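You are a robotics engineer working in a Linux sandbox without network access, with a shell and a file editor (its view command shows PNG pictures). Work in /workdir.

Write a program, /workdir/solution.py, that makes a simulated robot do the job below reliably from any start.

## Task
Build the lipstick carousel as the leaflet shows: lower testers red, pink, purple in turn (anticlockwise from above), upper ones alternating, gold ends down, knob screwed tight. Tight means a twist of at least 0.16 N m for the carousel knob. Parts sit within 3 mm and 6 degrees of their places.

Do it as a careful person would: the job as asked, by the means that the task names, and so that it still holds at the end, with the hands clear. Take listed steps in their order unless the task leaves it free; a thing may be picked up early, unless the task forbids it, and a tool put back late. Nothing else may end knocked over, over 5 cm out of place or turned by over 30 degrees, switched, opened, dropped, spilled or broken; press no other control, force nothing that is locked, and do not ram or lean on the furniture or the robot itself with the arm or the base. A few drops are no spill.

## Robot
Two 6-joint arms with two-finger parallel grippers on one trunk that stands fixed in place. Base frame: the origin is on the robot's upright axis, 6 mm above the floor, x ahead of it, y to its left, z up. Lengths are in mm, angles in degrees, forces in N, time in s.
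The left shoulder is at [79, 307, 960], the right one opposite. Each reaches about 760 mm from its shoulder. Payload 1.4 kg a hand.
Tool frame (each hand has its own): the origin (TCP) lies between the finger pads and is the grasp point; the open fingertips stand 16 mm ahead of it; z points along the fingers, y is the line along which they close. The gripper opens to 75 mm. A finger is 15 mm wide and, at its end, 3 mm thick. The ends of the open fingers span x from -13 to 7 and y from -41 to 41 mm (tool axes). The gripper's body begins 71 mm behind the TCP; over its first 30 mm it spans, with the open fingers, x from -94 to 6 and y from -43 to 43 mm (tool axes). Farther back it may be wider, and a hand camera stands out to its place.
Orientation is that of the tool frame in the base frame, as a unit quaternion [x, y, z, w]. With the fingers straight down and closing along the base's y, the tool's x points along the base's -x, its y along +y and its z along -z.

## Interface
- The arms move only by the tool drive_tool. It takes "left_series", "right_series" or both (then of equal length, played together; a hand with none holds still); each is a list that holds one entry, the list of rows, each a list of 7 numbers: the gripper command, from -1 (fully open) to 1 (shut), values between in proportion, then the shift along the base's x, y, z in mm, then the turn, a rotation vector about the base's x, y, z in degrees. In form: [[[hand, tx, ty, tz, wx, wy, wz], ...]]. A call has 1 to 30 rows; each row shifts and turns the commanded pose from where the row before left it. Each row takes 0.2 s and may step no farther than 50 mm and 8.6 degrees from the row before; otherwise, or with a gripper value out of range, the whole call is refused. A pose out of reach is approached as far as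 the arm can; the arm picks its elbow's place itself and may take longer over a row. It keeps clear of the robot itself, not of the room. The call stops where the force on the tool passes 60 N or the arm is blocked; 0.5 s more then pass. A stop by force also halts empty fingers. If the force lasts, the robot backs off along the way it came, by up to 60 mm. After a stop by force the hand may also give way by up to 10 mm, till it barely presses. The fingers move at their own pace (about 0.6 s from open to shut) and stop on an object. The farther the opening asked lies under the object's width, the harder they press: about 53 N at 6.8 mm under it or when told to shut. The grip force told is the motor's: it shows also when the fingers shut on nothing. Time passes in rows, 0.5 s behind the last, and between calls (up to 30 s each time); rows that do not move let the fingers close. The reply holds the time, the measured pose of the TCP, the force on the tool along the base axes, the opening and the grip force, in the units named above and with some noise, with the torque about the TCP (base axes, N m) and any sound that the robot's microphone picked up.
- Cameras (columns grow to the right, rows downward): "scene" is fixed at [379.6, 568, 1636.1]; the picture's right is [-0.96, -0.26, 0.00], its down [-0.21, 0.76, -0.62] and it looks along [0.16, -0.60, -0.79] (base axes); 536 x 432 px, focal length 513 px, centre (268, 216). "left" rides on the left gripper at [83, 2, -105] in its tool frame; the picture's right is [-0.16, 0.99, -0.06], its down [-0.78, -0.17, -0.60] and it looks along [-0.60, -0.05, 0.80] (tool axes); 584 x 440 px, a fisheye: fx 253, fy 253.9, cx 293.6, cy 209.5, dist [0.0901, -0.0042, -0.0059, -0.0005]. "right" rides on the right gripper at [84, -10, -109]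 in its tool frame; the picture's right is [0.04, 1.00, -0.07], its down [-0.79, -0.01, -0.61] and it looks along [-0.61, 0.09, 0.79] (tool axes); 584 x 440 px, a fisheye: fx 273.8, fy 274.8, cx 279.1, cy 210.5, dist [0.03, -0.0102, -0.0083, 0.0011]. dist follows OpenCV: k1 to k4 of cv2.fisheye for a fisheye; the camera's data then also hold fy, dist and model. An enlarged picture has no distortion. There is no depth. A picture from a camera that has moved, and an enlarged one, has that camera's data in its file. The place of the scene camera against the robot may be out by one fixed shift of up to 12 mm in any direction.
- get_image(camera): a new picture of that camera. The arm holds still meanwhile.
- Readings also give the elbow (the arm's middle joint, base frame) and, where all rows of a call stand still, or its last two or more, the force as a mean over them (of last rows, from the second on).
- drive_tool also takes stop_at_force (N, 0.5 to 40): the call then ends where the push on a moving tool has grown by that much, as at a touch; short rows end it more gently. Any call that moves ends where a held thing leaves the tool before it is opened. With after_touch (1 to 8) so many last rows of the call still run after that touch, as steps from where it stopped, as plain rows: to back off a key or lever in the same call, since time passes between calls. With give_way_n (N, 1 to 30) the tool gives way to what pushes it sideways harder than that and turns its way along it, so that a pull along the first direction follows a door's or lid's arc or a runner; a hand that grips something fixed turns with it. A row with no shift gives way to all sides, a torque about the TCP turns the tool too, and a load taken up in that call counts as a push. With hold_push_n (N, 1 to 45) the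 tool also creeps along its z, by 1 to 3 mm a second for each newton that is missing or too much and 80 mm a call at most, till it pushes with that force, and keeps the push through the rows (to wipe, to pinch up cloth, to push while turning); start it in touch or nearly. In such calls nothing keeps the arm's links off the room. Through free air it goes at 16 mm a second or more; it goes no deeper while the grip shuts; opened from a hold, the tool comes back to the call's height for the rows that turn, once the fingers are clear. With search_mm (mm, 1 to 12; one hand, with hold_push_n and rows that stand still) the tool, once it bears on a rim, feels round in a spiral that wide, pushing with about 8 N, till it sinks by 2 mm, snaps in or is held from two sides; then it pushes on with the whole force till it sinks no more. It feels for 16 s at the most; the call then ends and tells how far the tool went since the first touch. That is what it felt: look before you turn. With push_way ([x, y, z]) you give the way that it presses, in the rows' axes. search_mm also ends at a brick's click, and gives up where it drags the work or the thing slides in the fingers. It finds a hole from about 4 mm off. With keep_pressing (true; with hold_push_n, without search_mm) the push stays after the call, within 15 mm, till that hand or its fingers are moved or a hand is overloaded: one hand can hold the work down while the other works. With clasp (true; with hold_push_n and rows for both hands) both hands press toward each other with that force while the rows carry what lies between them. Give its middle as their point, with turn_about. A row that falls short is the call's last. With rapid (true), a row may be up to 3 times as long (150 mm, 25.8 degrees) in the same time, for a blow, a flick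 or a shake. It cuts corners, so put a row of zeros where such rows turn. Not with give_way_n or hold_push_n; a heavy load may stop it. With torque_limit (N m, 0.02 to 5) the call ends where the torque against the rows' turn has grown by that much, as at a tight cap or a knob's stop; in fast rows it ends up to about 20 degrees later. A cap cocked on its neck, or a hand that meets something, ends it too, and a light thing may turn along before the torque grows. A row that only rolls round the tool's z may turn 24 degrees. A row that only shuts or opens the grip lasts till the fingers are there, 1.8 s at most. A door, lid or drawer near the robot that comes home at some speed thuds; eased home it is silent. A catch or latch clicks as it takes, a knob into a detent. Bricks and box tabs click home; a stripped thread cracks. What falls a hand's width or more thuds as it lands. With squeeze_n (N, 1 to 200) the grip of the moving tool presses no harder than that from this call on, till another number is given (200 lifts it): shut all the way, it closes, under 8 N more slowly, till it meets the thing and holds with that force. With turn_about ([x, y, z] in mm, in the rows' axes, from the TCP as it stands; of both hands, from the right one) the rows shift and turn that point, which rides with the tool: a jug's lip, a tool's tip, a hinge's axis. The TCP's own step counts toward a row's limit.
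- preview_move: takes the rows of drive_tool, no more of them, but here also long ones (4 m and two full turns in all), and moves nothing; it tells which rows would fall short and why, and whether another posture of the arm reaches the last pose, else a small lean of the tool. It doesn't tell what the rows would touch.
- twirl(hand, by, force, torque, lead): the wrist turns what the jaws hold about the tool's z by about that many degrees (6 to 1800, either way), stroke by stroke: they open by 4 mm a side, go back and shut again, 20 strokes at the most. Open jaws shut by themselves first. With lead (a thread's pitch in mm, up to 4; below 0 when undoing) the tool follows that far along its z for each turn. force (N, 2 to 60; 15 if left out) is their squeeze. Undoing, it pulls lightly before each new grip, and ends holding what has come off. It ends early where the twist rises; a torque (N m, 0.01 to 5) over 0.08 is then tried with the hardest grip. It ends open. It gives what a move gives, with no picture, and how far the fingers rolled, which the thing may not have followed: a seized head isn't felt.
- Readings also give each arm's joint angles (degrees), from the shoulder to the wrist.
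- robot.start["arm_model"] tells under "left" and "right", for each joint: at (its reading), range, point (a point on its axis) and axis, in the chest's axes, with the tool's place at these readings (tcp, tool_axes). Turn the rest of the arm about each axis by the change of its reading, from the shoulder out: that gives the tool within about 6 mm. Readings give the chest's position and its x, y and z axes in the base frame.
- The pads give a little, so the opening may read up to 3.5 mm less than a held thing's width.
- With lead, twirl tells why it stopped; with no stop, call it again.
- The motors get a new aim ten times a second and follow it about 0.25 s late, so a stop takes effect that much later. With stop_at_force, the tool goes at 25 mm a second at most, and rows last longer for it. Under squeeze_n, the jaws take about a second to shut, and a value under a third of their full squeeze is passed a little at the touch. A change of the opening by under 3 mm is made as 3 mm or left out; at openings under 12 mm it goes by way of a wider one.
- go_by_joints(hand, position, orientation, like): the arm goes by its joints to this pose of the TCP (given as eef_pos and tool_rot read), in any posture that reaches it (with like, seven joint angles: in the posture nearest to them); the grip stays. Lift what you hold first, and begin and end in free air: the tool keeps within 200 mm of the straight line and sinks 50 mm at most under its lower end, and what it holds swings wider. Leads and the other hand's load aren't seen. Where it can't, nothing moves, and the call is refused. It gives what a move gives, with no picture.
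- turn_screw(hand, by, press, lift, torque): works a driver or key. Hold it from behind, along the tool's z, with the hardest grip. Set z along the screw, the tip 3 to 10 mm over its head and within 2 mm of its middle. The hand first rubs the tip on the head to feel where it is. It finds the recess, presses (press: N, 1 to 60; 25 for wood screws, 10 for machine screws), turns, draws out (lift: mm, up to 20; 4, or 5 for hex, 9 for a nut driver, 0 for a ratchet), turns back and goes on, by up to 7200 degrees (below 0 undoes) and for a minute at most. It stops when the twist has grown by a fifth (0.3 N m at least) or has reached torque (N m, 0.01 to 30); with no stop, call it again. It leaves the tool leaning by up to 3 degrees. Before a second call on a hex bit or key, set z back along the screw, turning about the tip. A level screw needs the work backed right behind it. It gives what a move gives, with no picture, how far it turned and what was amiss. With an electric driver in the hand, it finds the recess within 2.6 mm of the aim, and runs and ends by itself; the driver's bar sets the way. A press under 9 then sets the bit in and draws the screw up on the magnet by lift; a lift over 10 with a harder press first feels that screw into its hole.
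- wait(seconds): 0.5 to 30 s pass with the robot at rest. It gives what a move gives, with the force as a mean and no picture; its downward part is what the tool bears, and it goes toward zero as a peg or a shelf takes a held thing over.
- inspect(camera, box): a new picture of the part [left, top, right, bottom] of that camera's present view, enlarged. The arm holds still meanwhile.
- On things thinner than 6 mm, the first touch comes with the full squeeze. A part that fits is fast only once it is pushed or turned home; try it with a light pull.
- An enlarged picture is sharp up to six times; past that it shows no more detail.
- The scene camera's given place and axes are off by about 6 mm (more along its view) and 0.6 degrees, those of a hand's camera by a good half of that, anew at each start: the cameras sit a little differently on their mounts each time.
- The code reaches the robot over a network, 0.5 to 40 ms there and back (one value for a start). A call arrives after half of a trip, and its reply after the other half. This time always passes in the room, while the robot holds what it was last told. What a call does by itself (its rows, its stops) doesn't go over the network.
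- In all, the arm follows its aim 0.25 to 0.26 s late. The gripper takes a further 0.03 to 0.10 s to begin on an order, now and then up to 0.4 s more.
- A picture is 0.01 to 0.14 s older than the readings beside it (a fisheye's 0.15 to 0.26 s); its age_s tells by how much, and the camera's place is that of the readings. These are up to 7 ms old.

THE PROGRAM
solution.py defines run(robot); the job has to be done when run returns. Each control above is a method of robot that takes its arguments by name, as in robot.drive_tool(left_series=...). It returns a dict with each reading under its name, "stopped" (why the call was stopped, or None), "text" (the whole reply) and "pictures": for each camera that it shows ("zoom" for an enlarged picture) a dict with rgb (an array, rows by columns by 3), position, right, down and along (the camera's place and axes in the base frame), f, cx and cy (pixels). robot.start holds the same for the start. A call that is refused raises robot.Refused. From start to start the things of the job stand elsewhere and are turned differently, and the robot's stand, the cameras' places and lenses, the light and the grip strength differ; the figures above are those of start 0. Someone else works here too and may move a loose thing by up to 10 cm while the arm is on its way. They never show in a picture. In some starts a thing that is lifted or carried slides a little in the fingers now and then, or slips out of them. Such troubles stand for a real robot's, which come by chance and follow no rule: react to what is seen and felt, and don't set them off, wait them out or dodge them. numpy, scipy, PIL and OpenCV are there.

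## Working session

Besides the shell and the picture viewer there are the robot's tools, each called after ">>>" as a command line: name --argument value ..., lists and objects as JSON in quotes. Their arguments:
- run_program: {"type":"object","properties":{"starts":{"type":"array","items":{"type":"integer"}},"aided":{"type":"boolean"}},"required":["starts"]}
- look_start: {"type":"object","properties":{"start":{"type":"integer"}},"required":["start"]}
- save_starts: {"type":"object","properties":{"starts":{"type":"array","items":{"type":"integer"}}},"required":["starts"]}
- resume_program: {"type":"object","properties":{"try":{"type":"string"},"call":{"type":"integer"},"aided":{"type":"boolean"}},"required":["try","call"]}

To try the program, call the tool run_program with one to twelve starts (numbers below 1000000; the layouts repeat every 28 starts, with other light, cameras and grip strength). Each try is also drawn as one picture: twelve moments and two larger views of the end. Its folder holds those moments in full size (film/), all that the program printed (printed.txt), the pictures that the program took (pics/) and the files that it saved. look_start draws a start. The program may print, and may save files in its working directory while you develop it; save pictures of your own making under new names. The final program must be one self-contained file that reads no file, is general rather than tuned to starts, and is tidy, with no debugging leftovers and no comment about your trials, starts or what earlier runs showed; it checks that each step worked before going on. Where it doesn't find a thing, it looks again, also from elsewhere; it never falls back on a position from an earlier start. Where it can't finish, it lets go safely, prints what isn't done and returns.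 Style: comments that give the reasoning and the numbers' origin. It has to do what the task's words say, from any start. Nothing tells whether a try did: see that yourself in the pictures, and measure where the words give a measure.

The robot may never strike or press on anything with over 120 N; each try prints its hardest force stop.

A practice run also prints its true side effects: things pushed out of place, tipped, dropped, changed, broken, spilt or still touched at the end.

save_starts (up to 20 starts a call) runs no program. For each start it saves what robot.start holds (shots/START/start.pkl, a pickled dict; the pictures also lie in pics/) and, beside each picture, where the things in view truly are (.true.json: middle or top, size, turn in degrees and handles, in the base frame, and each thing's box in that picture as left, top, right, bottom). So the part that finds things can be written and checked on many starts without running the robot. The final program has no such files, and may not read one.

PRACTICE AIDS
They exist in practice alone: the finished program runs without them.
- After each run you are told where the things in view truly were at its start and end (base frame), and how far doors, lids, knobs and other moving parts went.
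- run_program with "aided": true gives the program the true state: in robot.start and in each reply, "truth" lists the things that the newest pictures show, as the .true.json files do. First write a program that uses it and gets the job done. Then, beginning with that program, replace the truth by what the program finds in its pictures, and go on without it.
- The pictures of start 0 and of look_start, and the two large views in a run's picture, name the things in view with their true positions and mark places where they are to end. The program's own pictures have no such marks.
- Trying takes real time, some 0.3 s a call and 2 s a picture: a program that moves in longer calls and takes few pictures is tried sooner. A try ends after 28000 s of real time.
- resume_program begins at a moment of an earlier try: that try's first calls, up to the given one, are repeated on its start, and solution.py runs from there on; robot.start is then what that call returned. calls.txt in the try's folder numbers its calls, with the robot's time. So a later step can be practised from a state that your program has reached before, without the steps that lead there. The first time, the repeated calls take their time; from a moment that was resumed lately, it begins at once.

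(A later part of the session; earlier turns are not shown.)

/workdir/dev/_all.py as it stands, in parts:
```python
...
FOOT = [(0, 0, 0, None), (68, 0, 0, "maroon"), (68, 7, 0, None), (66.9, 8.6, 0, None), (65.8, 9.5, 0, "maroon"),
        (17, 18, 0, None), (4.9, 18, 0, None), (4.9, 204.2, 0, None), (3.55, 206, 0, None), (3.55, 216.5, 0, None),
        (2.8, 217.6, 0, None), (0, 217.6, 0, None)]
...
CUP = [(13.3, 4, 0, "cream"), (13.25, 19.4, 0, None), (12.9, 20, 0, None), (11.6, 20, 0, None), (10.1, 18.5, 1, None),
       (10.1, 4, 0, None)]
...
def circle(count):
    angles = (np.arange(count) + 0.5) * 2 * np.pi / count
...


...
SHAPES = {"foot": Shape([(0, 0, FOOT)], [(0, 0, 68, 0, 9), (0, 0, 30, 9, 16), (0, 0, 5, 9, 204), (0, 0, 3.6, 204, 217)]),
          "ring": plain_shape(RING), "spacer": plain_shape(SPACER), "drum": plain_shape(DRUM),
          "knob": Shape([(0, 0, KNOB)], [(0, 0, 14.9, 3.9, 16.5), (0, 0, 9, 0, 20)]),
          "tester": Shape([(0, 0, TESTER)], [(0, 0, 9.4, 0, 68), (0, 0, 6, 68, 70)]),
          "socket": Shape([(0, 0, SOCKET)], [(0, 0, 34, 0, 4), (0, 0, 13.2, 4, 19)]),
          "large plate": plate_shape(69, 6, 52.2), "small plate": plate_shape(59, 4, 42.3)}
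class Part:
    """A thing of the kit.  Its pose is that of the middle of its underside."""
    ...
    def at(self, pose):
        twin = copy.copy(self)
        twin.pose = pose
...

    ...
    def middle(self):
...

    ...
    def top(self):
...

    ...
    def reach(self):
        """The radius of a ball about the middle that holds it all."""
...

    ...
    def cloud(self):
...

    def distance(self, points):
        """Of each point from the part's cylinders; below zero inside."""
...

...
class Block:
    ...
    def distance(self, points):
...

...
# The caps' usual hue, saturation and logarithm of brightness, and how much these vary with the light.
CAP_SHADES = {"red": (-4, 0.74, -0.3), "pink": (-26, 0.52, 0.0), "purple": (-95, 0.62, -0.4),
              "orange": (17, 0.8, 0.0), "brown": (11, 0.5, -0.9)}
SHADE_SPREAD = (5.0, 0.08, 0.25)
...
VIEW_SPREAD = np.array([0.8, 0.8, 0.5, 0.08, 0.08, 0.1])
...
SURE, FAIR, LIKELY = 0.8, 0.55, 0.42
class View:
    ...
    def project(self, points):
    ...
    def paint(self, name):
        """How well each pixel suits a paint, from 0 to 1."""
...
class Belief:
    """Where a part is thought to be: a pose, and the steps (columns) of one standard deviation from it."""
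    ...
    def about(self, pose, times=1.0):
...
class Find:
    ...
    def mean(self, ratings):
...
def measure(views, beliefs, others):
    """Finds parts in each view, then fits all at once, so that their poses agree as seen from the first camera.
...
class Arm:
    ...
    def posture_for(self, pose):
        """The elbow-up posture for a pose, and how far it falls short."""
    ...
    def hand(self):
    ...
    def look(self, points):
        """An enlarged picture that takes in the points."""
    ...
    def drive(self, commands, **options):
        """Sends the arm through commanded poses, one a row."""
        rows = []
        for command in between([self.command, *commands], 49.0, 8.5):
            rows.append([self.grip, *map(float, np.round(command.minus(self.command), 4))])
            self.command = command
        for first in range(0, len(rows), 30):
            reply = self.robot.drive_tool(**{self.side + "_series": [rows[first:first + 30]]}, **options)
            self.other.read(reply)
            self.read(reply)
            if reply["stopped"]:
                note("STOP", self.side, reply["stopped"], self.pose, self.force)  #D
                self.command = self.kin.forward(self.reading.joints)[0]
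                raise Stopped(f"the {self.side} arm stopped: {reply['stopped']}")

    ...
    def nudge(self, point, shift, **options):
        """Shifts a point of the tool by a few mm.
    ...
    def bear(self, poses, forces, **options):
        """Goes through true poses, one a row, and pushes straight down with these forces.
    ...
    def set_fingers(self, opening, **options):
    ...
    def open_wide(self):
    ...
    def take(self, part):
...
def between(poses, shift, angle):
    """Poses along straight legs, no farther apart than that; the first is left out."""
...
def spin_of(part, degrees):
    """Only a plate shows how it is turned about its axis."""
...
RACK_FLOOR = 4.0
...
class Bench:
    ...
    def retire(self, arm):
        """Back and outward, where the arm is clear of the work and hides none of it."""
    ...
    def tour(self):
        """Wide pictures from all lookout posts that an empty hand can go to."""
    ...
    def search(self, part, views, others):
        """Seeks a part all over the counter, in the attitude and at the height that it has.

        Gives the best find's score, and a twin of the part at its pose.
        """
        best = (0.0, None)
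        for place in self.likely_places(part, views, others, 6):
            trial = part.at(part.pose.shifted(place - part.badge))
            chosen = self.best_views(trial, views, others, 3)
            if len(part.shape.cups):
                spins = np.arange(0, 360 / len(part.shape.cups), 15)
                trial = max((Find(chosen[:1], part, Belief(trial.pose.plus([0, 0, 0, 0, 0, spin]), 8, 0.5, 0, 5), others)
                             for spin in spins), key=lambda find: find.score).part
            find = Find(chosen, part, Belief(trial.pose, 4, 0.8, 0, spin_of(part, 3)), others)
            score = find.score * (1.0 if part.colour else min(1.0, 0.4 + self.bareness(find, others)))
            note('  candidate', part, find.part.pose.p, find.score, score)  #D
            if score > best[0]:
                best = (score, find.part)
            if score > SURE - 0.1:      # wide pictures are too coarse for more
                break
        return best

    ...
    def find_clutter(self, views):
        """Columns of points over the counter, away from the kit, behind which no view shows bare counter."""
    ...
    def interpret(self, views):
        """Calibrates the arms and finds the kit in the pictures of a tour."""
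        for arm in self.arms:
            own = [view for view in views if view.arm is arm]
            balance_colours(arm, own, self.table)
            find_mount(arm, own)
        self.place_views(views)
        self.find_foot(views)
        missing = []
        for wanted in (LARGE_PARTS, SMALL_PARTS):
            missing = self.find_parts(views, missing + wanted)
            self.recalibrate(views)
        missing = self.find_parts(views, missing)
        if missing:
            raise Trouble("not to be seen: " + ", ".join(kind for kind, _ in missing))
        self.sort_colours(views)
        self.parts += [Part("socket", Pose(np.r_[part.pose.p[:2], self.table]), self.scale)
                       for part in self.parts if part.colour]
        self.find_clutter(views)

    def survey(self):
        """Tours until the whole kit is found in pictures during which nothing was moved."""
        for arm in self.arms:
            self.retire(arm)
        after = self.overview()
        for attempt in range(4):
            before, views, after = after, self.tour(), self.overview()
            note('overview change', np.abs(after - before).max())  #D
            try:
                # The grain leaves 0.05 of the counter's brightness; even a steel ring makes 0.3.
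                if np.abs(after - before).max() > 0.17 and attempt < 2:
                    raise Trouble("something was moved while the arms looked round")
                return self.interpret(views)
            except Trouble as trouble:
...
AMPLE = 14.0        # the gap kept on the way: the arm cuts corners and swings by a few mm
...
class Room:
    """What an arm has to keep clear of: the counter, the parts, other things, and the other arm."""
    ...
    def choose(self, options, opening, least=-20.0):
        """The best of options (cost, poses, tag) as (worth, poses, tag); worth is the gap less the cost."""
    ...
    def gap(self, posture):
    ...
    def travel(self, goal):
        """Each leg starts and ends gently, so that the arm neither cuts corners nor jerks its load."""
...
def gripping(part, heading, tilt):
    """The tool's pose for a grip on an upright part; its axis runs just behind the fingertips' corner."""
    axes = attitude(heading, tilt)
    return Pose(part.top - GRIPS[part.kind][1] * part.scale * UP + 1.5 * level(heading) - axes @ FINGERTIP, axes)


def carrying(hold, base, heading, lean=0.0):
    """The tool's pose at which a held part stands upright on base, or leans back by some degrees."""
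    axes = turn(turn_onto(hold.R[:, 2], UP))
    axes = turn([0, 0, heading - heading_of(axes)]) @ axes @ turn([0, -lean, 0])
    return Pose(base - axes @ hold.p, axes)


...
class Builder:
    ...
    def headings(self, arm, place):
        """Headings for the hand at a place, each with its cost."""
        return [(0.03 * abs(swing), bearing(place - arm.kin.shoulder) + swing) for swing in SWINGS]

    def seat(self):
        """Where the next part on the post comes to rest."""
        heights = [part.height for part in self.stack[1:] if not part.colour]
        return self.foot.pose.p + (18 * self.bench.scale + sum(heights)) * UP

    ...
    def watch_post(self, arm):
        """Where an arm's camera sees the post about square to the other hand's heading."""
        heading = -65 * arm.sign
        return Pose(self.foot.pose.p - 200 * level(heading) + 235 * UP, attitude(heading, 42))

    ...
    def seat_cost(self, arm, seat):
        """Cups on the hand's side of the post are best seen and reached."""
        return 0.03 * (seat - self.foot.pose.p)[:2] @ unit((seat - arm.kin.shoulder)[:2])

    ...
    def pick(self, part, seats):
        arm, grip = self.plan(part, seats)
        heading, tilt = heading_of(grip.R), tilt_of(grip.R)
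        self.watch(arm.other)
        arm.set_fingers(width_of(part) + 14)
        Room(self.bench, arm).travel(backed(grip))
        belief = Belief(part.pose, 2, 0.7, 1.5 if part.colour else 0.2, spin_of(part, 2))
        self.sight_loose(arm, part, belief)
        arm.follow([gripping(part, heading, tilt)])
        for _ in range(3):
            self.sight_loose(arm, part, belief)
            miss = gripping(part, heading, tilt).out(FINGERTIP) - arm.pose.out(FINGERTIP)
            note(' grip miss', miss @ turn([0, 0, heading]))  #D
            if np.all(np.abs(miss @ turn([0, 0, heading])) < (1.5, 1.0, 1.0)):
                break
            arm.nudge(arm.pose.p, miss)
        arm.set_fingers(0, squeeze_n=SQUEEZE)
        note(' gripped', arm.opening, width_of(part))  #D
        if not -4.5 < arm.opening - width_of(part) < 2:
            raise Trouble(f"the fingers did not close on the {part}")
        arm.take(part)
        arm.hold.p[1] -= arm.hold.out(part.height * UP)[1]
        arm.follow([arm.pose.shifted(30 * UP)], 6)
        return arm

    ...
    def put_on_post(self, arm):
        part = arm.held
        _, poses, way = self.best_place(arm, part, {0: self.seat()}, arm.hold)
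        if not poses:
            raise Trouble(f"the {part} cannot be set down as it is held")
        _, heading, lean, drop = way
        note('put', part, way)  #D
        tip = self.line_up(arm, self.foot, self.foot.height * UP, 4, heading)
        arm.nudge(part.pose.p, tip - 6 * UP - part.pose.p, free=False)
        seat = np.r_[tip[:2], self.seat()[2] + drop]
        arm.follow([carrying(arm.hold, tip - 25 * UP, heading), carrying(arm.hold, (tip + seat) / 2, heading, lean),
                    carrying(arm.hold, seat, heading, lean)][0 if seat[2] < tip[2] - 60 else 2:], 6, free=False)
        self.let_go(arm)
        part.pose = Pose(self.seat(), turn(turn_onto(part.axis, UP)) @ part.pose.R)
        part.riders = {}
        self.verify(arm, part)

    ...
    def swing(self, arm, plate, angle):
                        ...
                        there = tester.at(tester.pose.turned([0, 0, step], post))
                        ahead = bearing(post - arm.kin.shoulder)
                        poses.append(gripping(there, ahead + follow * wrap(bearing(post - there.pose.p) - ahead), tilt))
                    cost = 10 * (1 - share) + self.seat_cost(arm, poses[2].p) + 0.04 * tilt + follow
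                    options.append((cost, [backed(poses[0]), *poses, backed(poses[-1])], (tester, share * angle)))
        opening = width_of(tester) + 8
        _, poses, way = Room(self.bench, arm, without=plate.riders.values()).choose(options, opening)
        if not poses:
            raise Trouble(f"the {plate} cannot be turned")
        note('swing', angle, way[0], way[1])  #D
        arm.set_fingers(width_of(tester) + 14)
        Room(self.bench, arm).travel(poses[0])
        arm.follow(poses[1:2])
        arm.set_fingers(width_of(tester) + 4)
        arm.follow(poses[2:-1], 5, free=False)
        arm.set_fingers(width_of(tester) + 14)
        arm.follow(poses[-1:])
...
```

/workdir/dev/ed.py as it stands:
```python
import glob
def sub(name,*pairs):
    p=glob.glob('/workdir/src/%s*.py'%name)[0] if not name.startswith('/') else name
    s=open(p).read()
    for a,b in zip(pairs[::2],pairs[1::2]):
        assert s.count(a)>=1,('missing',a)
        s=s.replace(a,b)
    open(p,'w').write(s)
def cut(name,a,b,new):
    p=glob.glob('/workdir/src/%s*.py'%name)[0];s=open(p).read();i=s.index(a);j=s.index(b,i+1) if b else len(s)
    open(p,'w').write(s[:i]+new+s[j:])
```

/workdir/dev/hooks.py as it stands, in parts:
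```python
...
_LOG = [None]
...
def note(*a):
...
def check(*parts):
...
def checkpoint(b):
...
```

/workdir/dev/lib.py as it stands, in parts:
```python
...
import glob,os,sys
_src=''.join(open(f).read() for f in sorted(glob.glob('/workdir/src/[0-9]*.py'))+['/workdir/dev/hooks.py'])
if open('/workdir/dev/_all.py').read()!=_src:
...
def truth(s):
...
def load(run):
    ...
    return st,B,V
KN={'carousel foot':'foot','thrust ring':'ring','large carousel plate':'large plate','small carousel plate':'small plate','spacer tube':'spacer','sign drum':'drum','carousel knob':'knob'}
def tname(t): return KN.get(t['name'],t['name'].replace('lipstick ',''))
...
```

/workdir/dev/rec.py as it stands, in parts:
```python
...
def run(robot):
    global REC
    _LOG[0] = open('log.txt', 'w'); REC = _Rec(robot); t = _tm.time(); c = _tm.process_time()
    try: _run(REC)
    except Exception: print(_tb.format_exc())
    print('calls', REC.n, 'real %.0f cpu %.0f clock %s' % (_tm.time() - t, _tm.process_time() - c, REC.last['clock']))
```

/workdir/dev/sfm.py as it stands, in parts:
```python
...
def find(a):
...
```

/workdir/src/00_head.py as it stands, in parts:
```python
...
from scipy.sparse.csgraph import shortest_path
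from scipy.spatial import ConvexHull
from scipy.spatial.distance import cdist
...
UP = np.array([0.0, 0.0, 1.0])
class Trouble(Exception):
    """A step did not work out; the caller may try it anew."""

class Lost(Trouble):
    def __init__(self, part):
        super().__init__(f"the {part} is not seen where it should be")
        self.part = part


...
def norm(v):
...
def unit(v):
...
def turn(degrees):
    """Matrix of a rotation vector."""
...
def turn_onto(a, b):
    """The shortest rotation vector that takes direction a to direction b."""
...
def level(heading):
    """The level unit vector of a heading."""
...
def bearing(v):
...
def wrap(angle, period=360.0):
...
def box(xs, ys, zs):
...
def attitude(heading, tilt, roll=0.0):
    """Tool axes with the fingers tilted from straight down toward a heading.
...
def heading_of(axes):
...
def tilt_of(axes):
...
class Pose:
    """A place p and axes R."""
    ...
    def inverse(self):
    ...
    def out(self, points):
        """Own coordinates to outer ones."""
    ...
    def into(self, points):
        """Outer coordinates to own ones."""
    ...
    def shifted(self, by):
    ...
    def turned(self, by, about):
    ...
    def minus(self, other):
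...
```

```bash
cd /workdir/dev && python - <<'E'
from ed import *
sub('60','''            if score > best[0]:
                best = (score, find.part)
            if score > SURE - 0.1:      # wide pictures are too coarse for more
''','''            if score > best[0] and all(other.distance(find.part.middle[None])[0] > 5 for other in others):
                best = (score, find.part)
            if best[0] > SURE - 0.1:      # wide pictures are too coarse for more
''')
sub('30','"pink": (-26, 0.52, 0.0)','"pink": (-26, 0.51, -0.1)','"orange": (17, 0.8, 0.0), "brown": (11, 0.5, -0.9)','"orange": (18, 0.78, -0.05), "brown": (12, 0.53, -1.05)')
E
cat > ../src/80_build.py <<'E'
# --------------------------------------------------------------------------
# Handling: taking a part, and putting it on the post or into a cup
# --------------------------------------------------------------------------

FINGERTIP = np.array([6.3, 0.0, 16.0])      # the corner that is lowest when the hand is tilted
# For each kind, the radius that is gripped, and how far below the top the fingertips reach.
GRIPS = {"ring": (16.9, 7.3), "large plate": (14, 12), "small plate": (14, 13), "spacer": (10.9, 14),
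         "drum": (22, 13), "knob": (15, 16), "tester": (9.4, 18)}
TILTS = (45, 48, 42, 50, 38, 52, 34, 55, 57, 59, 62, 65, 68)
SWINGS = range(-72, 73, 8)      # the hand's heading against the line from the shoulder
STANDOFF = 45.0                 # back along the fingers by this much, they are clear above the part
SLACK = 14.0                    # the fingers come and go this much wider than the part
SQUEEZE = 20.0                  # ample for parts of 100 g at the most
SEAT, CUP_DEPTH = FOOT[5][1], CUP[2][1] - CUP[0][1]


def gripping(part, heading, tilt):
    """The tool's pose for a grip on an upright part; its axis runs just behind the fingertips' corner."""
    axes = attitude(heading, tilt)
    return Pose(part.top - GRIPS[part.kind][1] * part.scale * UP + 1.5 * level(heading) - axes @ FINGERTIP, axes)


def carrying(hold, base, heading, lean=0.0):
    """The tool's pose at which a held part stands upright on base, or leans back by some degrees."""
    axes = turn(turn_onto(hold.R[:, 2], UP))
    axes = turn([0, 0, heading - heading_of(axes)]) @ axes @ turn([0, -lean, 0])
    return Pose(base - axes @ hold.p, axes)


def backed(pose, by=STANDOFF):
    return pose.shifted(-by * pose.R[:, 2])


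def width_of(part):
    return 2 * GRIPS[part.kind][0] * part.scale


def grips(arm, part):
    """The pads give by up to 3.5 mm."""
    return -4.5 < arm.opening - width_of(part) < 2


def ball(middle, radius):
    return middle + radius * np.vstack([circle(8), UP, -UP])


def cup_of(plate, number):
    return plate.pose.out(plate.scale * plate.shape.cups[number])


class Handler:
    """Plans grips, takes parts and sets them down."""

    def __init__(self, bench):
        self.bench, self.foot = bench, bench.foot
        self.stack = [bench.foot]       # the foot and all that is mounted on it
        self.side = 0.0                 # the swing that is preferred; a new try comes from another side

    def headings(self, arm, place):
        """Headings for the hand at a place, each with its cost."""
        return [(0.03 * abs(swing - self.side), bearing(place - arm.kin.shoulder) + swing) for swing in SWINGS]

    def watch_post(self, arm):
        """Where an arm's camera sees the post about square to the other hand's heading."""
        heading = -65 * arm.sign
        return Pose(self.foot.pose.p - 200 * level(heading) + 235 * UP, attitude(heading, 42))

    def watch(self, arm):
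        pose = self.watch_post(arm)
        if norm(pose.p - arm.pose.p) > 15:
            Room(self.bench, arm).travel(pose)
        arm.open_wide()

    def seat_cost(self, arm, seat):
        """Cups on the hand's side of the post are best seen and reached."""
        return 0.03 * (seat - self.foot.pose.p)[:2] @ unit((seat - arm.kin.shoulder)[:2])

    def best_place(self, arm, part, seat, hold):
        """The best way to set a held part on its seat, as (worth, poses, (heading, lean, drop))."""
        options = []
        # The post has to pass the gripper's body, and the camera has to stay off the counter: the lowest
        # ring can only be brought within some mm of its seat, leaning as far as its short bore lets it.
        for lean, drop in ((0, 0), (4, 0), (7, 0), (9, 2), (9, 5)) if part.kind == "ring" else ((0, 0),):
            for cost, heading in self.headings(arm, seat):
                end = carrying(hold, seat + drop * UP, heading, lean)
                entry = 30 if part.colour else self.foot.top[2] + 15 - seat[2]
                options.append((cost + 0.1 * (lean + drop) + self.seat_cost(arm, seat),
                                [end, backed(end), end.shifted(entry * UP)], (heading, lean, drop)))
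        return Room(self.bench, arm, [part], self.watch_post(arm.other)).choose(options, width_of(part) + SLACK)

    def way_onto(self, arm, seat):
        _, poses, way = self.best_place(arm, arm.held, seat, arm.hold)
        note('put', arm.held, way)  #D
        if not poses:
            raise BadHold(f"the {arm.held} cannot be fitted as it is held")
        return way

    def plan(self, part, seat):
        """The best (worth, arm, grip) by which a part is brought to a seat, or merely taken if there is none."""
        best = (-20.0, None, None)
        for rank, arm in enumerate(sorted(self.bench.arms, key=lambda arm: norm(part.pose.p - arm.kin.shoulder))):
            room = Room(self.bench, arm, rival=self.watch_post(arm.other))
            for tilt in TILTS:
                extra = rank + 0.04 * abs(tilt - (52 if part.kind == "knob" else 45))
                options = [(cost + extra, [gripping(part, heading, tilt), backed(gripping(part, heading, tilt))], None)
                           for cost, heading in self.headings(arm, part.pose.p)]
                worth, poses, _ = room.choose(options, width_of(part) + SLACK, best[0] + 0.2)
                if poses and seat is not None:
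                    worth = min(worth, self.best_place(arm, part, seat, poses[0].inverse() @ part.pose)[0] - extra)
                if poses and worth > best[0]:
                    best = (worth, arm, poses[0])
        note('plan', part, part.pose.p, best[0], best[1] and best[1].side, best[2])  #D
        return best

    def sight_loose(self, arm, part):
        view = arm.look(ball(part.middle, part.reach + 5))
        rest = Pose(part.pose.p, turn(turn_onto(part.axis, UP)) @ part.pose.R)
        belief = Belief(rest, 2, 0.5, 1.5 if part.colour else 0.2, spin_of(part, 2))
        part.pose = measure([view], {part: belief}, self.bench.parts)[part].pose
        check(part)  #D

    def close_on(self, arm, part, offset, sight, squeeze):
        """Steers the fingertips to an offset from the part's top, looking after each step, and grips."""
        allowed = np.array([1.8, 1.3, 1.0 if part.kind == "ring" else 1.8])
        for attempt in range(8):
            sight(arm, part)
            miss = part.top + offset - arm.pose.out(FINGERTIP)
            note(' grip miss', miss @ turn([0, 0, heading_of(arm.pose.R)]))  #D
            if np.all(np.abs(miss @ turn([0, 0, heading_of(arm.pose.R)])) < allowed * (1 + 0.15 * attempt)):
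                break
            if norm(miss) > 15:
                raise Lost(part)
            arm.nudge(arm.pose.p, miss)
        else:
            raise Trouble(f"the fingers could not be brought round the {part}")
        arm.set_fingers(0, squeeze_n=squeeze)
        note(' gripped', arm.opening, width_of(part))  #D
        if not grips(arm, part):
            raise Trouble(f"the fingers did not close on the {part}")
        arm.take(part)

    def pick(self, arm, part, grip):
        offset = grip.out(FINGERTIP) - part.top
        self.watch(arm.other)
        arm.set_fingers(width_of(part) + SLACK)
        Room(self.bench, arm).travel(backed(grip))
        self.sight_loose(arm, part)
        grip = grip.shifted(part.top + offset - grip.out(FINGERTIP))
        arm.follow([backed(grip, 30), grip])
        self.close_on(arm, part, offset, self.sight_loose, SQUEEZE)
        arm.hold.p[1] -= arm.hold.out(part.height * UP)[1]      # the jaws have centred it
        arm.follow([arm.pose.shifted(30 * UP)], 6)
        part.sunk = -1.0

    def let_go(self, arm):
        part, arm.held = arm.held, None
        arm.set_fingers(width_of(part) + SLACK)
        arm.follow([backed(arm.pose)])

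    def free_spots(self, arm, part):
        """Places amid the kit (so surely on the counter) with room for a part, each with its cost."""
        spots = box(range(400, 680, 20), range(-400, 401, 20), [self.bench.table])
        spots = spots[self.bench.ground.find_simplex(spots[:, :2]) >= 0]
        room = cdist(spots[:, :2], Room(self.bench, arm, [part]).points[::3, :2]).min(axis=1) - part.reach
        costs = 0.02 * np.abs(norm((spots - arm.kin.shoulder)[:, :2]) - 500) - 0.08 * room.clip(0, 50)
        return [(costs[i], spots[i]) for i in np.argsort(costs) if room[i] > 10][:25]

    def set_down(self, arm):
        """Stands the held part on a free spot, as upright as its hold allows."""
        part, options = arm.held, []
        for (cost, spot), lean in itertools.product(self.free_spots(arm, part), (0, -8, 8, -20, 20, -45, 45, -90, 90)):
            for extra, heading in self.headings(arm, spot)[::3]:
                pose = carrying(arm.hold, spot, heading, lean)
                pose = pose.shifted((spot[2] - part.at(pose @ arm.hold).cloud()[:, 2].min()) * UP)
                options.append((cost + extra + np.sqrt(abs(lean)), [pose.shifted(25 * UP), pose, backed(pose)], None))
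        room = Room(self.bench, arm)
        poses = room.choose(options, width_of(part) + SLACK)[1]
        if not poses:
            raise Trouble(f"there is no room to set the {part} down")
        note('set down', part, poses[1])  #D
        room.travel(poses[0])
        arm.follow(poses[1:2], 5, free=False)
        self.let_go(arm)

    def drag(self, part):
        """Draws a part that is too far off for a grip nearer, with the shut fingertips pressed on its top.

        Rolled to the side, the camera is out of the way and the hand can lie flatter, which adds 5 cm of reach.
        """
        best = (-20.0, None, None)
        for arm in self.bench.arms:
            room, options = Room(self.bench, arm, [part], self.watch_post(arm.other)), []
            ahead = bearing(part.pose.p - arm.kin.shoulder)
            for length, aside in itertools.product((70, 50, 30), (0, -25, 25, -50, 50)):
                shift = -length * level(ahead + aside)
                if min(part.at(part.pose.shifted(share * shift)).distance(room.points).min() for share in (0.5, 1)) < 12:
                    continue
                cost = 0.08 * max(norm((part.pose.p + shift - arm.kin.shoulder)[:2]) - 670, 0) + 0.01 * length
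                for tilt, roll, swing in itertools.product((56, 60, 63, 66), (-70, 70), (0, -15, 15)):
                    axes = attitude(ahead + swing, tilt, roll)
                    # Pressed beyond its middle, a tall part does not tip toward the hand.
                    aim = part.top + 0.25 * min(part.height, width_of(part)) * level(ahead)
                    pose = Pose(aim - axes @ [2, -3 * np.sign(roll), 16], axes)
                    options.append((cost + 0.1 * (tilt - 56) + 0.03 * abs(swing),
                                    [pose.shifted(20 * UP), pose, pose.shifted(shift), pose.shifted(shift + 20 * UP)], arm))
            found = room.choose(options, 0, best[0])
            best = found if found[1] else best
        _, poses, arm = best
        note('drag', part, best[0], poses and (arm.side, poses[1], poses[2].p - poses[1].p))  #D
        if not poses:
            raise Trouble(f"the {part} is out of reach")
        self.watch(arm.other)
        arm.set_fingers(0, squeeze_n=SQUEEZE)
        Room(self.bench, arm).travel(poses[0])
        planned = part.top
        self.sight_loose(arm, part)
        poses = [pose.shifted(part.top - planned) for pose in poses]
        path = [poses[1], poses[1], *between(poses[1:3], 4, 5)]
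        arm.follow(poses[1:2], 5)
        arm.bear(path, [1.5] * len(path))
        arm.follow(poses[3:], 6)
        part.pose = part.pose.shifted(poses[2].p - poses[1].p)
        self.sight_loose(arm, part)


class Fitter(Handler):
    """Puts parts on the post and testers into the cups."""

    def seat(self):
        """Where the next part on the post comes to rest."""
        heights = [part.height for part in self.stack[1:] if not part.colour]
        return self.foot.pose.p + (SEAT * self.bench.scale + sum(heights)) * UP

    def shift_stack(self, shift):
        for part in self.stack:
            part.pose = part.pose.shifted(shift * [1, 1, 0])

    def spin_plate(self, plate, angle):
        for part in [plate, *plate.riders.values()]:
            part.pose = part.pose.turned([0, 0, angle], self.foot.pose.p)

    def follow_twin(self, part, twin):
        """Moves the whole stack to where one of its parts was seen."""
        self.shift_stack(twin.pose.p - part.pose.p)
        self.spin_plate(part, spin_of(part, twin.pose.minus(part.pose)[5]))

    def mounted(self, part, doubt):
        """A plate with testers on one side leans within the play of its bore."""
        return Belief(part.pose, 2 * doubt, 0.7, 0.1 + spin_of(part, 0.4), spin_of(part, 3 * doubt))

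    def look_both(self, arm, points):
        """The arms' calibrations differ by up to 6 mm, so the onlooker's place counts for less."""
        views = [arm.look(points), arm.other.look(points)]
        views[1].spread = 3 * VIEW_SPREAD
        return views

    def sight_plate(self, arm, plate):
        """Measures how a plate is turned; the testers' colours tell its like cups apart."""
        views = self.look_both(arm, ball(plate.top, plate.radius))
        self.follow_twin(plate, measure(views, {plate: self.mounted(plate, 1.3)}, self.bench.parts)[plate])
        suits = {}
        for angle in np.arange(0, 360, 360 / len(plate.shape.cups)):
            twins = [rider.at(rider.pose.turned([0, 0, angle], plate.pose.p)) for rider in plate.riders.values()]
            suits[angle] = 0.3 * (angle == 0) + sum(view.pick(view.paint(twin.colour), view.project(ball(twin.badge, 5))).mean()
                                                    for view in views for twin in twins)
        note(' plate suits', np.array(list(suits.values())))  #D
        self.spin_plate(plate, max(suits, key=suits.get))

    def enter(self, arm, target, mouth, depth, heading):
        """Brings the held part that deep over or into a mouth on the target; gives the mouth's place.

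        A step errs by about 1 mm each way and the chamfers catch 2.7 mm, so both cameras look after
        every step; a part that has landed on the rim is lifted and lined up anew.
        """
        part, stuck, deepest = arm.held, 0, -1.0
        Room(self.bench, arm).travel(carrying(arm.hold, mouth + 15 * UP, heading))
        mouth, seen, onlooker = target.pose.into(mouth), target, None
        below = 30 if target is self.foot else mouth[2] - target.height / 2
        for attempt in range(30):
            views = self.look_both(arm, np.vstack([ball(part.middle, part.reach),
                                                   ball(seen.pose.out(mouth) - below * UP, 32)]))
            doubt = 0.6 if attempt else 1.3
            if onlooker:
                views[1].expected, views[1].spread = onlooker, 1.5 * VIEW_SPREAD
            twins = measure(views, {part: Belief(part.pose, doubt, doubt, 2 * doubt, spin_of(part, 2), arm.pose.p),
                                    target: self.mounted(target, doubt).about(Pose(seen.pose.p, target.pose.R))},
                            self.bench.parts)
            part.pose, seen, onlooker = twins[part].pose, twins[target], views[1].pose
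            arm.take(part)
            check(part, seen)  #D
            if part.colour and abs(seen.pose.minus(target.pose)[5]) > 12:
                raise Trouble(f"the {target} has turned")
            self.follow_twin(target, seen)
            goal = seen.pose.out(mouth)
            aside, sunk = norm((goal - part.pose.p)[:2]), (goal - part.pose.p)[2]
            note(' enter', (goal - part.pose.p) @ turn([0, 0, heading]), 'lean', part.lean)  #D
            if sunk > depth and aside < 2.7:
                return goal
            stuck, deepest = (0, sunk) if sunk > deepest + 0.5 or sunk < -1 else (stuck + 1, deepest)
            lined_up = aside < 1.3 + 0.03 * attempt and part.lean < 1.5 and sunk > -6
            if lined_up and stuck < 3 or sunk > 0.5 and aside < 2.7 and stuck < 2 and part.lean < 4:
                # The hand skids forward as soon as it bears on something, so it aims a little short.
                arm.nudge(part.pose.p, (goal - part.pose.p) * [1, 1, 0] - 0.4 * level(heading)
                          - min(depth + 3 - sunk, 7.0 if sunk < 0 else 9.0) * UP, free=False)
            elif sunk > -1:
                arm.nudge(part.pose.p, (sunk + 4) * UP)
            elif aside > 3.5 or sunk < -7 or part.lean > 1.3:
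                arm.follow([carrying(arm.hold, goal + 3.5 * UP, heading)], 5)
            else:
                arm.nudge(part.pose.p, goal + 2.8 * UP - part.pose.p)
        raise Trouble(f"the {part} would not go in")

    def verify(self, arm, part, seat):
        """Sees that a part sits upright on its seat."""
        twin = part.at(Pose(seat, turn(turn_onto(part.axis, UP)) @ part.pose.R))
        views = self.look_both(arm, ball(twin.middle, twin.reach + 10))
        seen = measure(views, {twin: Belief(twin.pose, 2, 1, 1.5 if part.colour else 0.5, spin_of(part, 4))},
                       [other for other in self.bench.parts if other is not part])[twin]
        check(seen)  #D
        if abs(seen.pose.p[2] - seat[2]) > 3.5 or seen.lean > 6 or norm(seen.pose.p - seat) > 12:
            raise Lost(part)
        part.pose = twin.pose
        self.stack.append(part)
        if not part.colour:
            self.follow_twin(part, seen)

    def put_on_post(self, arm):
        part = arm.held
        heading, lean, drop = self.way_onto(arm, self.seat())
        # The upper testers may hide the post, so the drum is aimed by their plate.
        target = self.plates()[-1] if part.kind == "drum" else self.foot
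        tip = self.enter(arm, target, self.foot.top, 6.5, heading)
        # The thread ends in a shoulder 12 mm down, on which a part can still catch.
        for _ in range(3):
            arm.nudge(part.pose.p, tip - 19 * UP - 0.5 * level(heading) - part.pose.p, free=False)
            if part.pose.p[2] < tip[2] - 15:
                break
        else:
            raise Trouble(f"the {part} sticks on the post")
        seat = np.r_[tip[:2], self.seat()[2] + drop]
        arm.follow([carrying(arm.hold, (part.pose.p + seat) / 2, heading, lean),
                    carrying(arm.hold, seat, heading, lean)], 6, free=False)
        note(' above seat', part.pose.p - seat)  #D
        self.let_go(arm)
        self.verify(arm, part, self.seat())

    def plates(self):
        return [part for part in self.stack if len(part.shape.cups)]

    def put_in_cup(self, arm, plate, number):
        part, depth = arm.held, CUP_DEPTH * plate.scale
        heading = self.way_onto(arm, cup_of(plate, number))[0]
        rim = self.enter(arm, plate, cup_of(plate, number) + depth * UP, 4.5, heading)
        arm.nudge(part.pose.p, rim - (depth - 1) * UP - part.pose.p, free=False)
        note(' above seat', part.pose.p - rim + depth * UP)  #D
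        if part.pose.p[2] > rim[2] - 6:
            raise Trouble(f"the {part} sticks in its cup")
        self.let_go(arm)
        self.verify(arm, part, cup_of(plate, number))

    def swing(self, arm, plate, angle):
        """Turns a plate by up to a right angle: the fingers stand loosely round a tester and lead it along."""
        post, options = self.foot.pose.p, []
        ahead = bearing(post - arm.kin.shoulder)
        self.watch(arm.other)
        for tester, share, tilt, follow in itertools.product(plate.riders.values(), (1.0, 0.7, 0.4), (45, 52), (0.5, 0.8)):
            poses = []
            for step in np.linspace(0, share * angle, 5):
                there = tester.at(tester.pose.turned([0, 0, step], post))
                poses.append(gripping(there, ahead + follow * wrap(bearing(post - there.pose.p) - ahead), tilt))
            cost = 10 * (1 - share) + self.seat_cost(arm, poses[2].p) + 0.04 * tilt + follow
            options.append((cost, [backed(poses[0]), *poses, backed(poses[-1])], share * angle))
        width = width_of(tester)
        _, poses, angle = Room(self.bench, arm, without=plate.riders.values()).choose(options, width + 8)
        if not poses:
            raise Trouble(f"the {plate} cannot be turned")
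        note('swing', angle)  #D
        arm.set_fingers(width + SLACK)
        Room(self.bench, arm).travel(poses[0])
        arm.follow(poses[1:2])
        arm.set_fingers(width + 4)
        arm.follow(poses[2:-1], 5, free=False)
        arm.set_fingers(width + SLACK)
        arm.follow(poses[-1:])
        self.spin_plate(plate, angle - 10 * np.sign(angle))     # the play in the fingers and in the cup is lost
        self.sight_plate(arm, plate)


E
cat > ../src/85_knob.py <<'E'
# --------------------------------------------------------------------------
# The knob
# --------------------------------------------------------------------------

TIGHT = 0.22            # N m: the task's 0.16, and 0.06 for the error of the torque reading
HOLD_DOWN = 20.0        # the loose foot turns along at 0.1 N m; each newton on it adds some 0.015 N m


class Screwer(Fitter):
    """Screws the knob on.  No hand reaches it from straight above, so a tilted hand swings round it."""

    def sweep(self, arm, pose_at, most):
        """The headings, clockwise and 6 degrees apart, of the widest swing round the knob within reach."""
        ahead = bearing(self.foot.pose.p - arm.kin.shoulder)
        ends = []
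        for sign in (1, -1):
            swing = 0
            while swing < most and arm.posture_for(pose_at(ahead + sign * (swing + 12)))[1] < 0.3:
                swing += 6
            ends.append(ahead + sign * swing)
        return np.arange(ends[0], ends[1] - 1, -6)

    def start_knob(self, arm):
        """Sets the knob on the thread and turns it until a light pull no longer lifts it."""
        knob = arm.held
        self.way_onto(arm, self.foot.top)
        headings = self.sweep(arm, lambda heading: carrying(arm.hold, self.foot.top, heading), 54)
        # Of the two ends, the one toward the onlooker is cut short: it would look along the same line, and be near.
        ahead = bearing(self.foot.pose.p - arm.kin.shoulder)
        headings = headings[(headings - ahead) * arm.sign > -25]
        headings = headings[headings - ahead < 25]
        tip = self.enter(arm, self.stack[-1], self.foot.top, 2.8 * knob.scale, headings[0])
        poses = [carrying(arm.hold, tip - 4 * UP, heading) for heading in (headings[0], *headings)]
        arm.bear(poses, [2.0] * len(poses))
        low = knob.pose.p[2]
        arm.bear(poses[-1:] * 4, [0, -1.5, -3, -3])     # the carousel weighs 6 N; a free hand rises by 12 mm
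        note(' pull', knob.pose.p[2] - low, arm.force)  #D
        if knob.pose.p[2] > low + 5:
            raise Trouble("the knob has not caught its thread")
        arm.bear(poses[-1:] * 2, [-1.5, 0])
        arm.held = None
        arm.set_fingers(width_of(knob) + SLACK)
        knob.pose = Pose(np.r_[self.foot.pose.p[:2], tip[2] - 4])
        self.stack.append(knob)

    def sight_knob(self, arm, knob):
        """Also measures the gap between the knob and the drum."""
        drum = self.stack[-2]
        twins = measure([arm.look(ball(drum.top, 40))],
                        {part: Belief(part.pose, 2, 1, 0.3) for part in (knob, drum)}, self.bench.parts)
        self.shift_stack(twins[knob].pose.p - knob.pose.p)
        knob.pose = Pose(twins[knob].pose.p)
        self.gap = (knob.pose.p[2] - twins[drum].top[2]) / knob.scale

    def stroke(self, arm, knob, push):
        """Grips the knob anew and turns it on; with a push, only until it is tight.  Tells whether it got tight."""
        tilt = np.interp(norm((knob.pose.p - arm.kin.shoulder)[:2]), (540, 620), (50, 60))      # flatter reaches farther
        # Far round to the side, a push would load the wrist's weakest joint.
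        headings = self.sweep(arm, lambda heading: gripping(knob, heading, tilt), 30 if push else 54)
        grip = gripping(knob, headings[0], tilt)
        if norm(grip.out(FINGERTIP) - arm.pose.out(FINGERTIP)) > 15:
            arm.set_fingers(width_of(knob) + SLACK)
            Room(self.bench, arm).travel(backed(grip))
            self.sight_knob(arm, knob)
        back = np.linspace(heading_of(arm.pose.R), headings[0], int(abs(heading_of(arm.pose.R) - headings[0]) / 6.8) + 2)
        arm.follow([gripping(knob, heading, tilt) for heading in back[1:]], 14)
        self.close_on(arm, knob, gripping(knob, headings[0], tilt).out(FINGERTIP) - knob.top, self.sight_knob,
                      200 if push else SQUEEZE)
        place, tight = knob.pose.p, False
        poses = [arm.pose.turned([0, 0, -angle], place) for angle in np.arange(0, np.ptp(headings) + 1, 3 if push else 6)]
        if push:
            ramp = np.linspace(0, push, 7)
            arm.bear(poses[:1] * 7, ramp)
            before = arm.torque[2]
            try:
                arm.bear(poses[1:], [push] * len(poses), torque_limit=TIGHT)
                self.twist = arm.torque[2] - before
                note(' pressed', arm.force, self.twist)  #D
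                arm.bear(poses[-1:] * 7, ramp[::-1])
            except Stopped as stop:
                tight = "torque" in str(stop)
                arm.bear([min(poses, key=lambda pose: abs(pose.minus(arm.pose)[5]))], [0])
        else:
            arm.bear(poses[1:], [0.5] * len(poses))
        note('STROKE', self.gap, push, tight, arm.force, arm.torque, knob_truth())  #D
        arm.held, knob.pose = None, Pose(place)
        arm.set_fingers(width_of(knob) + SLACK)
        return tight

    def tighten(self, arm, knob):
        """The knob meets the post's shoulder 2 mm over the drum; a free stroke takes it down by a third of a mm."""
        self.bench.retire(arm.other)
        gaps, tights, push = [], [], HOLD_DOWN
        while not gaps or gaps[-1] > 3.2 and (len(gaps) < 7 or gaps[-7] - gaps[-1] > 0.5):
            self.stroke(arm, knob, 0.0)
            gaps.append(self.gap)
        # Over a long stroke the torque reading drifts, so a second one from a new grip has to confirm it.
        while tights[-2:] != [True, True]:
            if push > HOLD_DOWN + 12 or len(tights) > 16:
                raise Unfinished("the knob was not felt to be tight")
            self.twist = 0.0
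            tights.append(self.stroke(arm, knob, push))
            push += 4 * (self.twist > 0.14)        # the foot has turned along
        arm.follow([backed(arm.pose)])
        if self.gap > 4.5:
            raise Unfinished("the knob is tight, but not down")


E
cat > ../src/90_main.py <<'E'
# --------------------------------------------------------------------------
# The job, step by step
# --------------------------------------------------------------------------

COLUMN = ("foot", "ring", "large plate", "spacer", "ring", "small plate", "drum", "knob")
COLOURS = {"large plate": ("red", "pink", "purple"), "small plate": ("brown", "orange")}    # anticlockwise


class Builder(Screwer):
    def loose(self, kind, colour=None):
        return [part for part in self.bench.parts if (part.kind, part.colour) == (kind, colour) and part not in self.stack]

    def holder(self):
        return next((arm for arm in self.bench.arms if arm.held), None)

    def nearest_arm(self, place):
        return min(self.bench.arms, key=lambda arm: norm(place - arm.kin.shoulder))

    def fetch(self, parts, seat):
        """Takes the handiest of some like parts so that it can go on a seat; gives the arm that holds it."""
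        for _ in range(5):
            if self.holder():
                return self.holder()
            parts = sorted(parts, key=lambda part: norm(part.pose.p - self.nearest_arm(part.pose.p).kin.shoulder))
            plans = [self.plan(part, seat) for part in parts]
            number = np.argmax([worth - 0.5 * rank for rank, (worth, _, _) in enumerate(plans)])
            self.part, (_, arm, grip) = parts[number], plans[number]
            if arm:
                self.pick(arm, self.part, grip)
                continue
            _, arm, grip = self.plan(self.part, None)
            if arm:
                self.pick(arm, self.part, grip)
                self.set_down(arm)
                self.sight_loose(arm, self.part)
            else:
                self.drag(self.part)
        raise Trouble(f"no good grip on the {self.part} was found")

    def next_cup(self, plate, arm):
        """The cups are filled clockwise, and the plate is turned on so that the next one faces the arm."""
        count, near = len(plate.shape.cups), bearing(arm.kin.shoulder - self.foot.pose.p)

        def offset(number):
            return wrap(bearing(cup_of(plate, number) - plate.pose.p) - near)

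        if not plate.riders:
            return min(range(count), key=lambda number: abs(offset(number) - 57 + 180 / count))
        number = (list(plate.riders)[-1] - 1) % count
        for _ in range(4):
            if abs(offset(number)) > 58 and not self.holder():
                self.swing(arm, plate, np.clip(35 - offset(number), -90, 90))
        return number

    def step(self):
        """Does the next thing that the leaflet shows; tells whether that was the last."""
        column = [part for part in self.stack if not part.colour]
        top, self.cup = column[-1], None
        self.part = self.holder() and self.holder().held
        if len(top.riders) < len(top.shape.cups):
            rack = np.mean([socket.pose.p for socket in self.loose("socket")], axis=0)
            self.cup = self.next_cup(top, self.nearest_arm(rack))
            colours = COLOURS[top.kind]
            # The first tester sets where the order begins.
            first, colour = next(((number, rider.colour) for number, rider in top.riders.items()), (self.cup, colours[0]))
            colour = colours[(colours.index(colour) + self.cup - first) % len(colours)]
            self.put_in_cup(self.fetch(self.loose("tester", colour), cup_of(top, self.cup)), top, self.cup)
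            top.riders[self.cup] = self.part
        elif top.kind == "drum":
            self.start_knob(self.fetch(self.loose("knob"), self.foot.top))
        elif top.kind == "knob":
            self.tighten(min(self.bench.arms, key=lambda arm: norm(arm.pose.p - top.pose.p)), top)
        else:
            self.put_on_post(self.fetch(self.loose(COLUMN[len(column)]), self.seat()))
        return top.kind == "knob"

    def withdraw(self, arm):
        """Lifts the hand, with or without a part, out of whatever it was at."""
        if arm.held and not grips(arm, arm.held):
            arm.held = None
        if arm.held:
            on_post = norm((arm.held.middle - self.foot.top)[:2]) < 15
            rise = self.foot.top[2] + 15 - arm.held.pose.p[2] if on_post else 25.0
        else:
            if arm.grip > 0.99:
                arm.set_fingers(width_of(self.part or self.stack[-1]) + SLACK)
            rise = 30.0 if Room(self.bench, arm).gap(arm.posture) < AMPLE else 0.0
        if rise > 0:
            arm.follow([arm.pose.shifted(rise * UP)], 6)

    def find_stack(self, views):
        """The carousel is known by its uppermost disc."""
        disc = (self.plates() or [self.foot])[-1]
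        others = [part for part in self.bench.parts if part not in self.stack and part is not self.part]
        score, twin = self.bench.search(disc, views, others)
        note('stack', score, twin and twin.pose.minus(disc.pose))  #D
        if score > LIKELY:
            self.shift_stack(twin.pose.p - disc.pose.p)

    def recover(self, trouble, tries):
        """Gets clear, and finds out how things stand after a trouble."""
        bench, part = self.bench, self.part
        worker = min(bench.arms, key=lambda arm: norm(arm.pose.p - self.foot.top))
        at_seat = part and norm((part.pose.p - self.foot.pose.p)[:2]) < self.foot.radius
        for arm in bench.arms:
            self.withdraw(arm)
        if self.holder() and (tries % 3 == 2 or isinstance(trouble, BadHold) or getattr(trouble, "part", None) is part):
            self.set_down(self.holder())
        elif at_seat and not self.holder() and part.kind != "knob":
            try:        # it may have slid home by itself
                self.verify(worker, part, cup_of(self.plates()[-1], self.cup) if part.colour else self.seat())
                if part.colour:
                    self.plates()[-1].riders[self.cup] = part
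                return
            except Lost:
                pass
        if isinstance(trouble, Lost) or part and not self.holder():
            views = bench.tour()
            self.find_stack(views)
            if part and not self.holder():
                bench.find_again(part, views, self.stack)
        for plate in self.plates()[-1:] if self.cup is not None or isinstance(trouble, Lost) else ():
            for arm in bench.arms:
                if not arm.held:
                    self.watch(arm)
            self.sight_plate(self.holder().other if self.holder() else worker, plate)
        if self.holder():
            self.watch(self.holder().other)

    def build(self):
        done, tries, trouble = False, 0, None
        while not done:
            checkpoint(self)  #D
            count = len(self.stack)
            try:
                if trouble:
                    self.recover(trouble, tries - 1)
                trouble = None
                done = self.step()
            except Trouble as new:
                print(f"Trouble: {new}.")
                note('TROUBLE', new)  #D
                trouble, tries = new, tries + 1
            if len(self.stack) > count:
                tries = int(bool(trouble))
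            if tries > 7:
                raise Unfinished(str(trouble))
            self.side = (0, 24, -24)[tries % 3]

    def to_do(self):
        left = [str(part) for part in self.bench.parts if part.kind != "socket" and part not in self.stack]
        return ", ".join([*left, "tightening the knob"])


def run(robot):
    bench, builder = Bench(robot), None
    try:
        bench.survey()
        builder = Builder(bench)
        builder.build()
    except (Trouble, Unfinished) as reason:
        print(f"Not finished, for {reason}. Still to do: {builder.to_do() if builder else 'everything'}.")
    for arm in bench.arms:
        try:
            if builder:
                builder.withdraw(arm)
            if arm.held:
                builder.set_down(arm)
            bench.retire(arm)
        except Trouble as trouble:
            print(f"The {arm.side} hand stays where it is, for {trouble}.")
E
python - <<'E'
from ed import *
sub('00','''class Lost(Trouble):
''','''class Unfinished(Exception):
    """No further try would help."""


class BadHold(Trouble):
    """The part has to be set down and gripped anew."""


class Lost(Trouble):
''')
sub('60','''        self.find_clutter(views)

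''','''        self.find_clutter(views)
        self.ground = Delaunay([part.pose.p[:2] for part in self.parts])

    def find_again(self, part, views, mounted):
        """Seeks a part that was moved or has fallen."""
        others = [other for other in self.parts if other is not part and other.kind != "socket"]
        trial = part.at(Pose([0, 0, self.table + (RACK_FLOOR * self.scale if part.colour else 0)]))
        trial.sunk = 16.0 if part.colour else -1.0
        score, twin = self.search(trial, views, others)
        note('again', part, score, twin and twin.pose.p)  #D
        if score < LIKELY:
            raise Lost(part)
        part.pose, part.sunk = twin.pose, twin.sunk

''')
sub('00','import ConvexHull','import ConvexHull, Delaunay')
sub('40','''            reply = self.robot.drive_tool(**{self.side + "_series": [rows[first:first + 30]]}, **options)
''','''            try:
                reply = self.robot.drive_tool(**{self.side + "_series": [rows[first:first + 30]]}, **options)
            except self.robot.Refused as refusal:
                raise Unfinished(f"the robot refused a move: {refusal}") from refusal
''')
open('hooks.py','a').write('''def knob_truth():
    d = {t['name']: t for t in getattr(globals().get('REC'), 'last', {}).get('truth', [])}
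    f, n = d.get('carousel foot'), d.get('carousel knob')
    return (f['centre'], f['yaw'], f['tilt'], 'rel', (n['yaw'] - f['yaw']) % 360) if f and n else ''
''')
sub('/workdir/dev/rec.py','print(_tb.format_exc())',"note(_tb.format_exc()); print(_tb.format_exc().strip().split('\\n')[-1])")
E
cat > t32.py <<'E'
# offline planning over all layouts from the saved truth
from lib import *
S._LOG[0]=False
class Done(Exception):pass
def bench_of(s):
    class R: start=pickle.load(open(f'/workdir/shots/{s}/start.pkl','rb'))
    B=Bench(R());T=truth(s);f=[t for t in T if tname(t)=='foot'][0];B.scale=f['size'][2]/217.6*.995;B.table=f['centre'][2]-f['size'][2]/2
    for t in T:
        n=tname(t).split();k,c=('tester',n[0]) if n[-1]=='tester' else (tname(t),None)
        if k not in SHAPES: continue
        p=Part(k,Pose([*t['centre'][:2],B.table+4*bool(c)],turn([0,0,t['yaw']])),B.scale,c);B.parts.append(p)
        if c:B.parts.append(Part('socket',Pose([*t['centre'][:2],B.table]),B.scale))
        if k=='foot':B.foot=p
    B.ground=Delaunay([p.pose.p[:2] for p in B.parts]);return B
if __name__=='__main__':
  for s in map(int,sys.argv[1:]):
    B=bench_of(s);b=Builder(B);o=[];t0=time.time()
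    def watch(arm): raise Done
    b.watch=watch;log=[];S.note=lambda *a:log.append(a)
    for kind in COLUMN[1:]:
        P=sorted(b.loose(kind),key=lambda p:norm(p.pose.p-b.nearest_arm(p.pose.p).kin.shoulder))
        if not P: o.append('no '+kind);continue
        for i in range(3):
            pl=[b.plan(p,b.foot.top if kind=='knob' else b.seat()) for p in P];n=np.argmax([x[0]-.5*r for r,x in enumerate(pl)]);p=P[n];w,arm,g=pl[n]
            r=norm((p.pose.p-b.nearest_arm(p.pose.p).kin.shoulder)[:2])
            if arm:
                if w<1.5 or i: o.append('%s r%d w%.1f t%d'%(kind,r,w,round(tilt_of(g.R))))
                break
            if b.plan(p,None)[1]: o.append('%s r%d MOVE'%(kind,r));break
            try:b.drag(p)
            except Done: d=log[-1];o.append('%s r%d DRAG w%.1f %s'%(kind,r,d[2],d[3][2][:2].round()));p.pose=p.pose.shifted(d[3][2])
            except Trouble as e: o.append('%s r%d FAIL'%(kind,r));break
        p.pose=Pose(b.seat());b.stack.append(p)
        for i in range(len(p.shape.cups)):
            q=[x for x in B.parts if x.colour and x not in b.stack]
            if q: q[0].pose=Pose(cup_of(p,i));b.stack.append(q[0])
    print(s,'%ds'%(time.time()-t0),' | '.join(o),flush=True)
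E
(python t32.py $(seq 0 13) > /tmp/h.txt 2>&1 & python t32.py $(seq 14 27) > /tmp/g.txt 2>&1 ; wait; cat /tmp/h.txt /tmp/g.txt)
```

```text
0 3s no knob
1 2s no knob
2 2s no knob
3 2s no knob
4 2s no knob
5 6s ring r713 FAIL | no knob
6 2s no knob
7 3s no knob
8 3s no knob
9 5s ring r741 FAIL | no knob
10 4s ring r707 DRAG w3.7 [-21.  67.] | ring r664 w5.5 t48 | no knob
11 2s no knob
12 2s no knob
13 1s no ring | no knob
14 3s no knob
15 2s no knob
16 6s drum r738 FAIL | no knob
17 5s ring r718 DRAG w-0.7 [-23.  66.] | ring r675 w5.4 t50 | no knob
18 3s no knob
19 2s no knob
20 3s no knob
21 2s no knob
22 2s no knob
23 3s no knob
24 1s no ring | no knob
25 2s no knob
26 5s drum r734 DRAG w-3.4 [-19. -67.] | drum r698 w5.7 t52 | no knob
27 3s no knob
```

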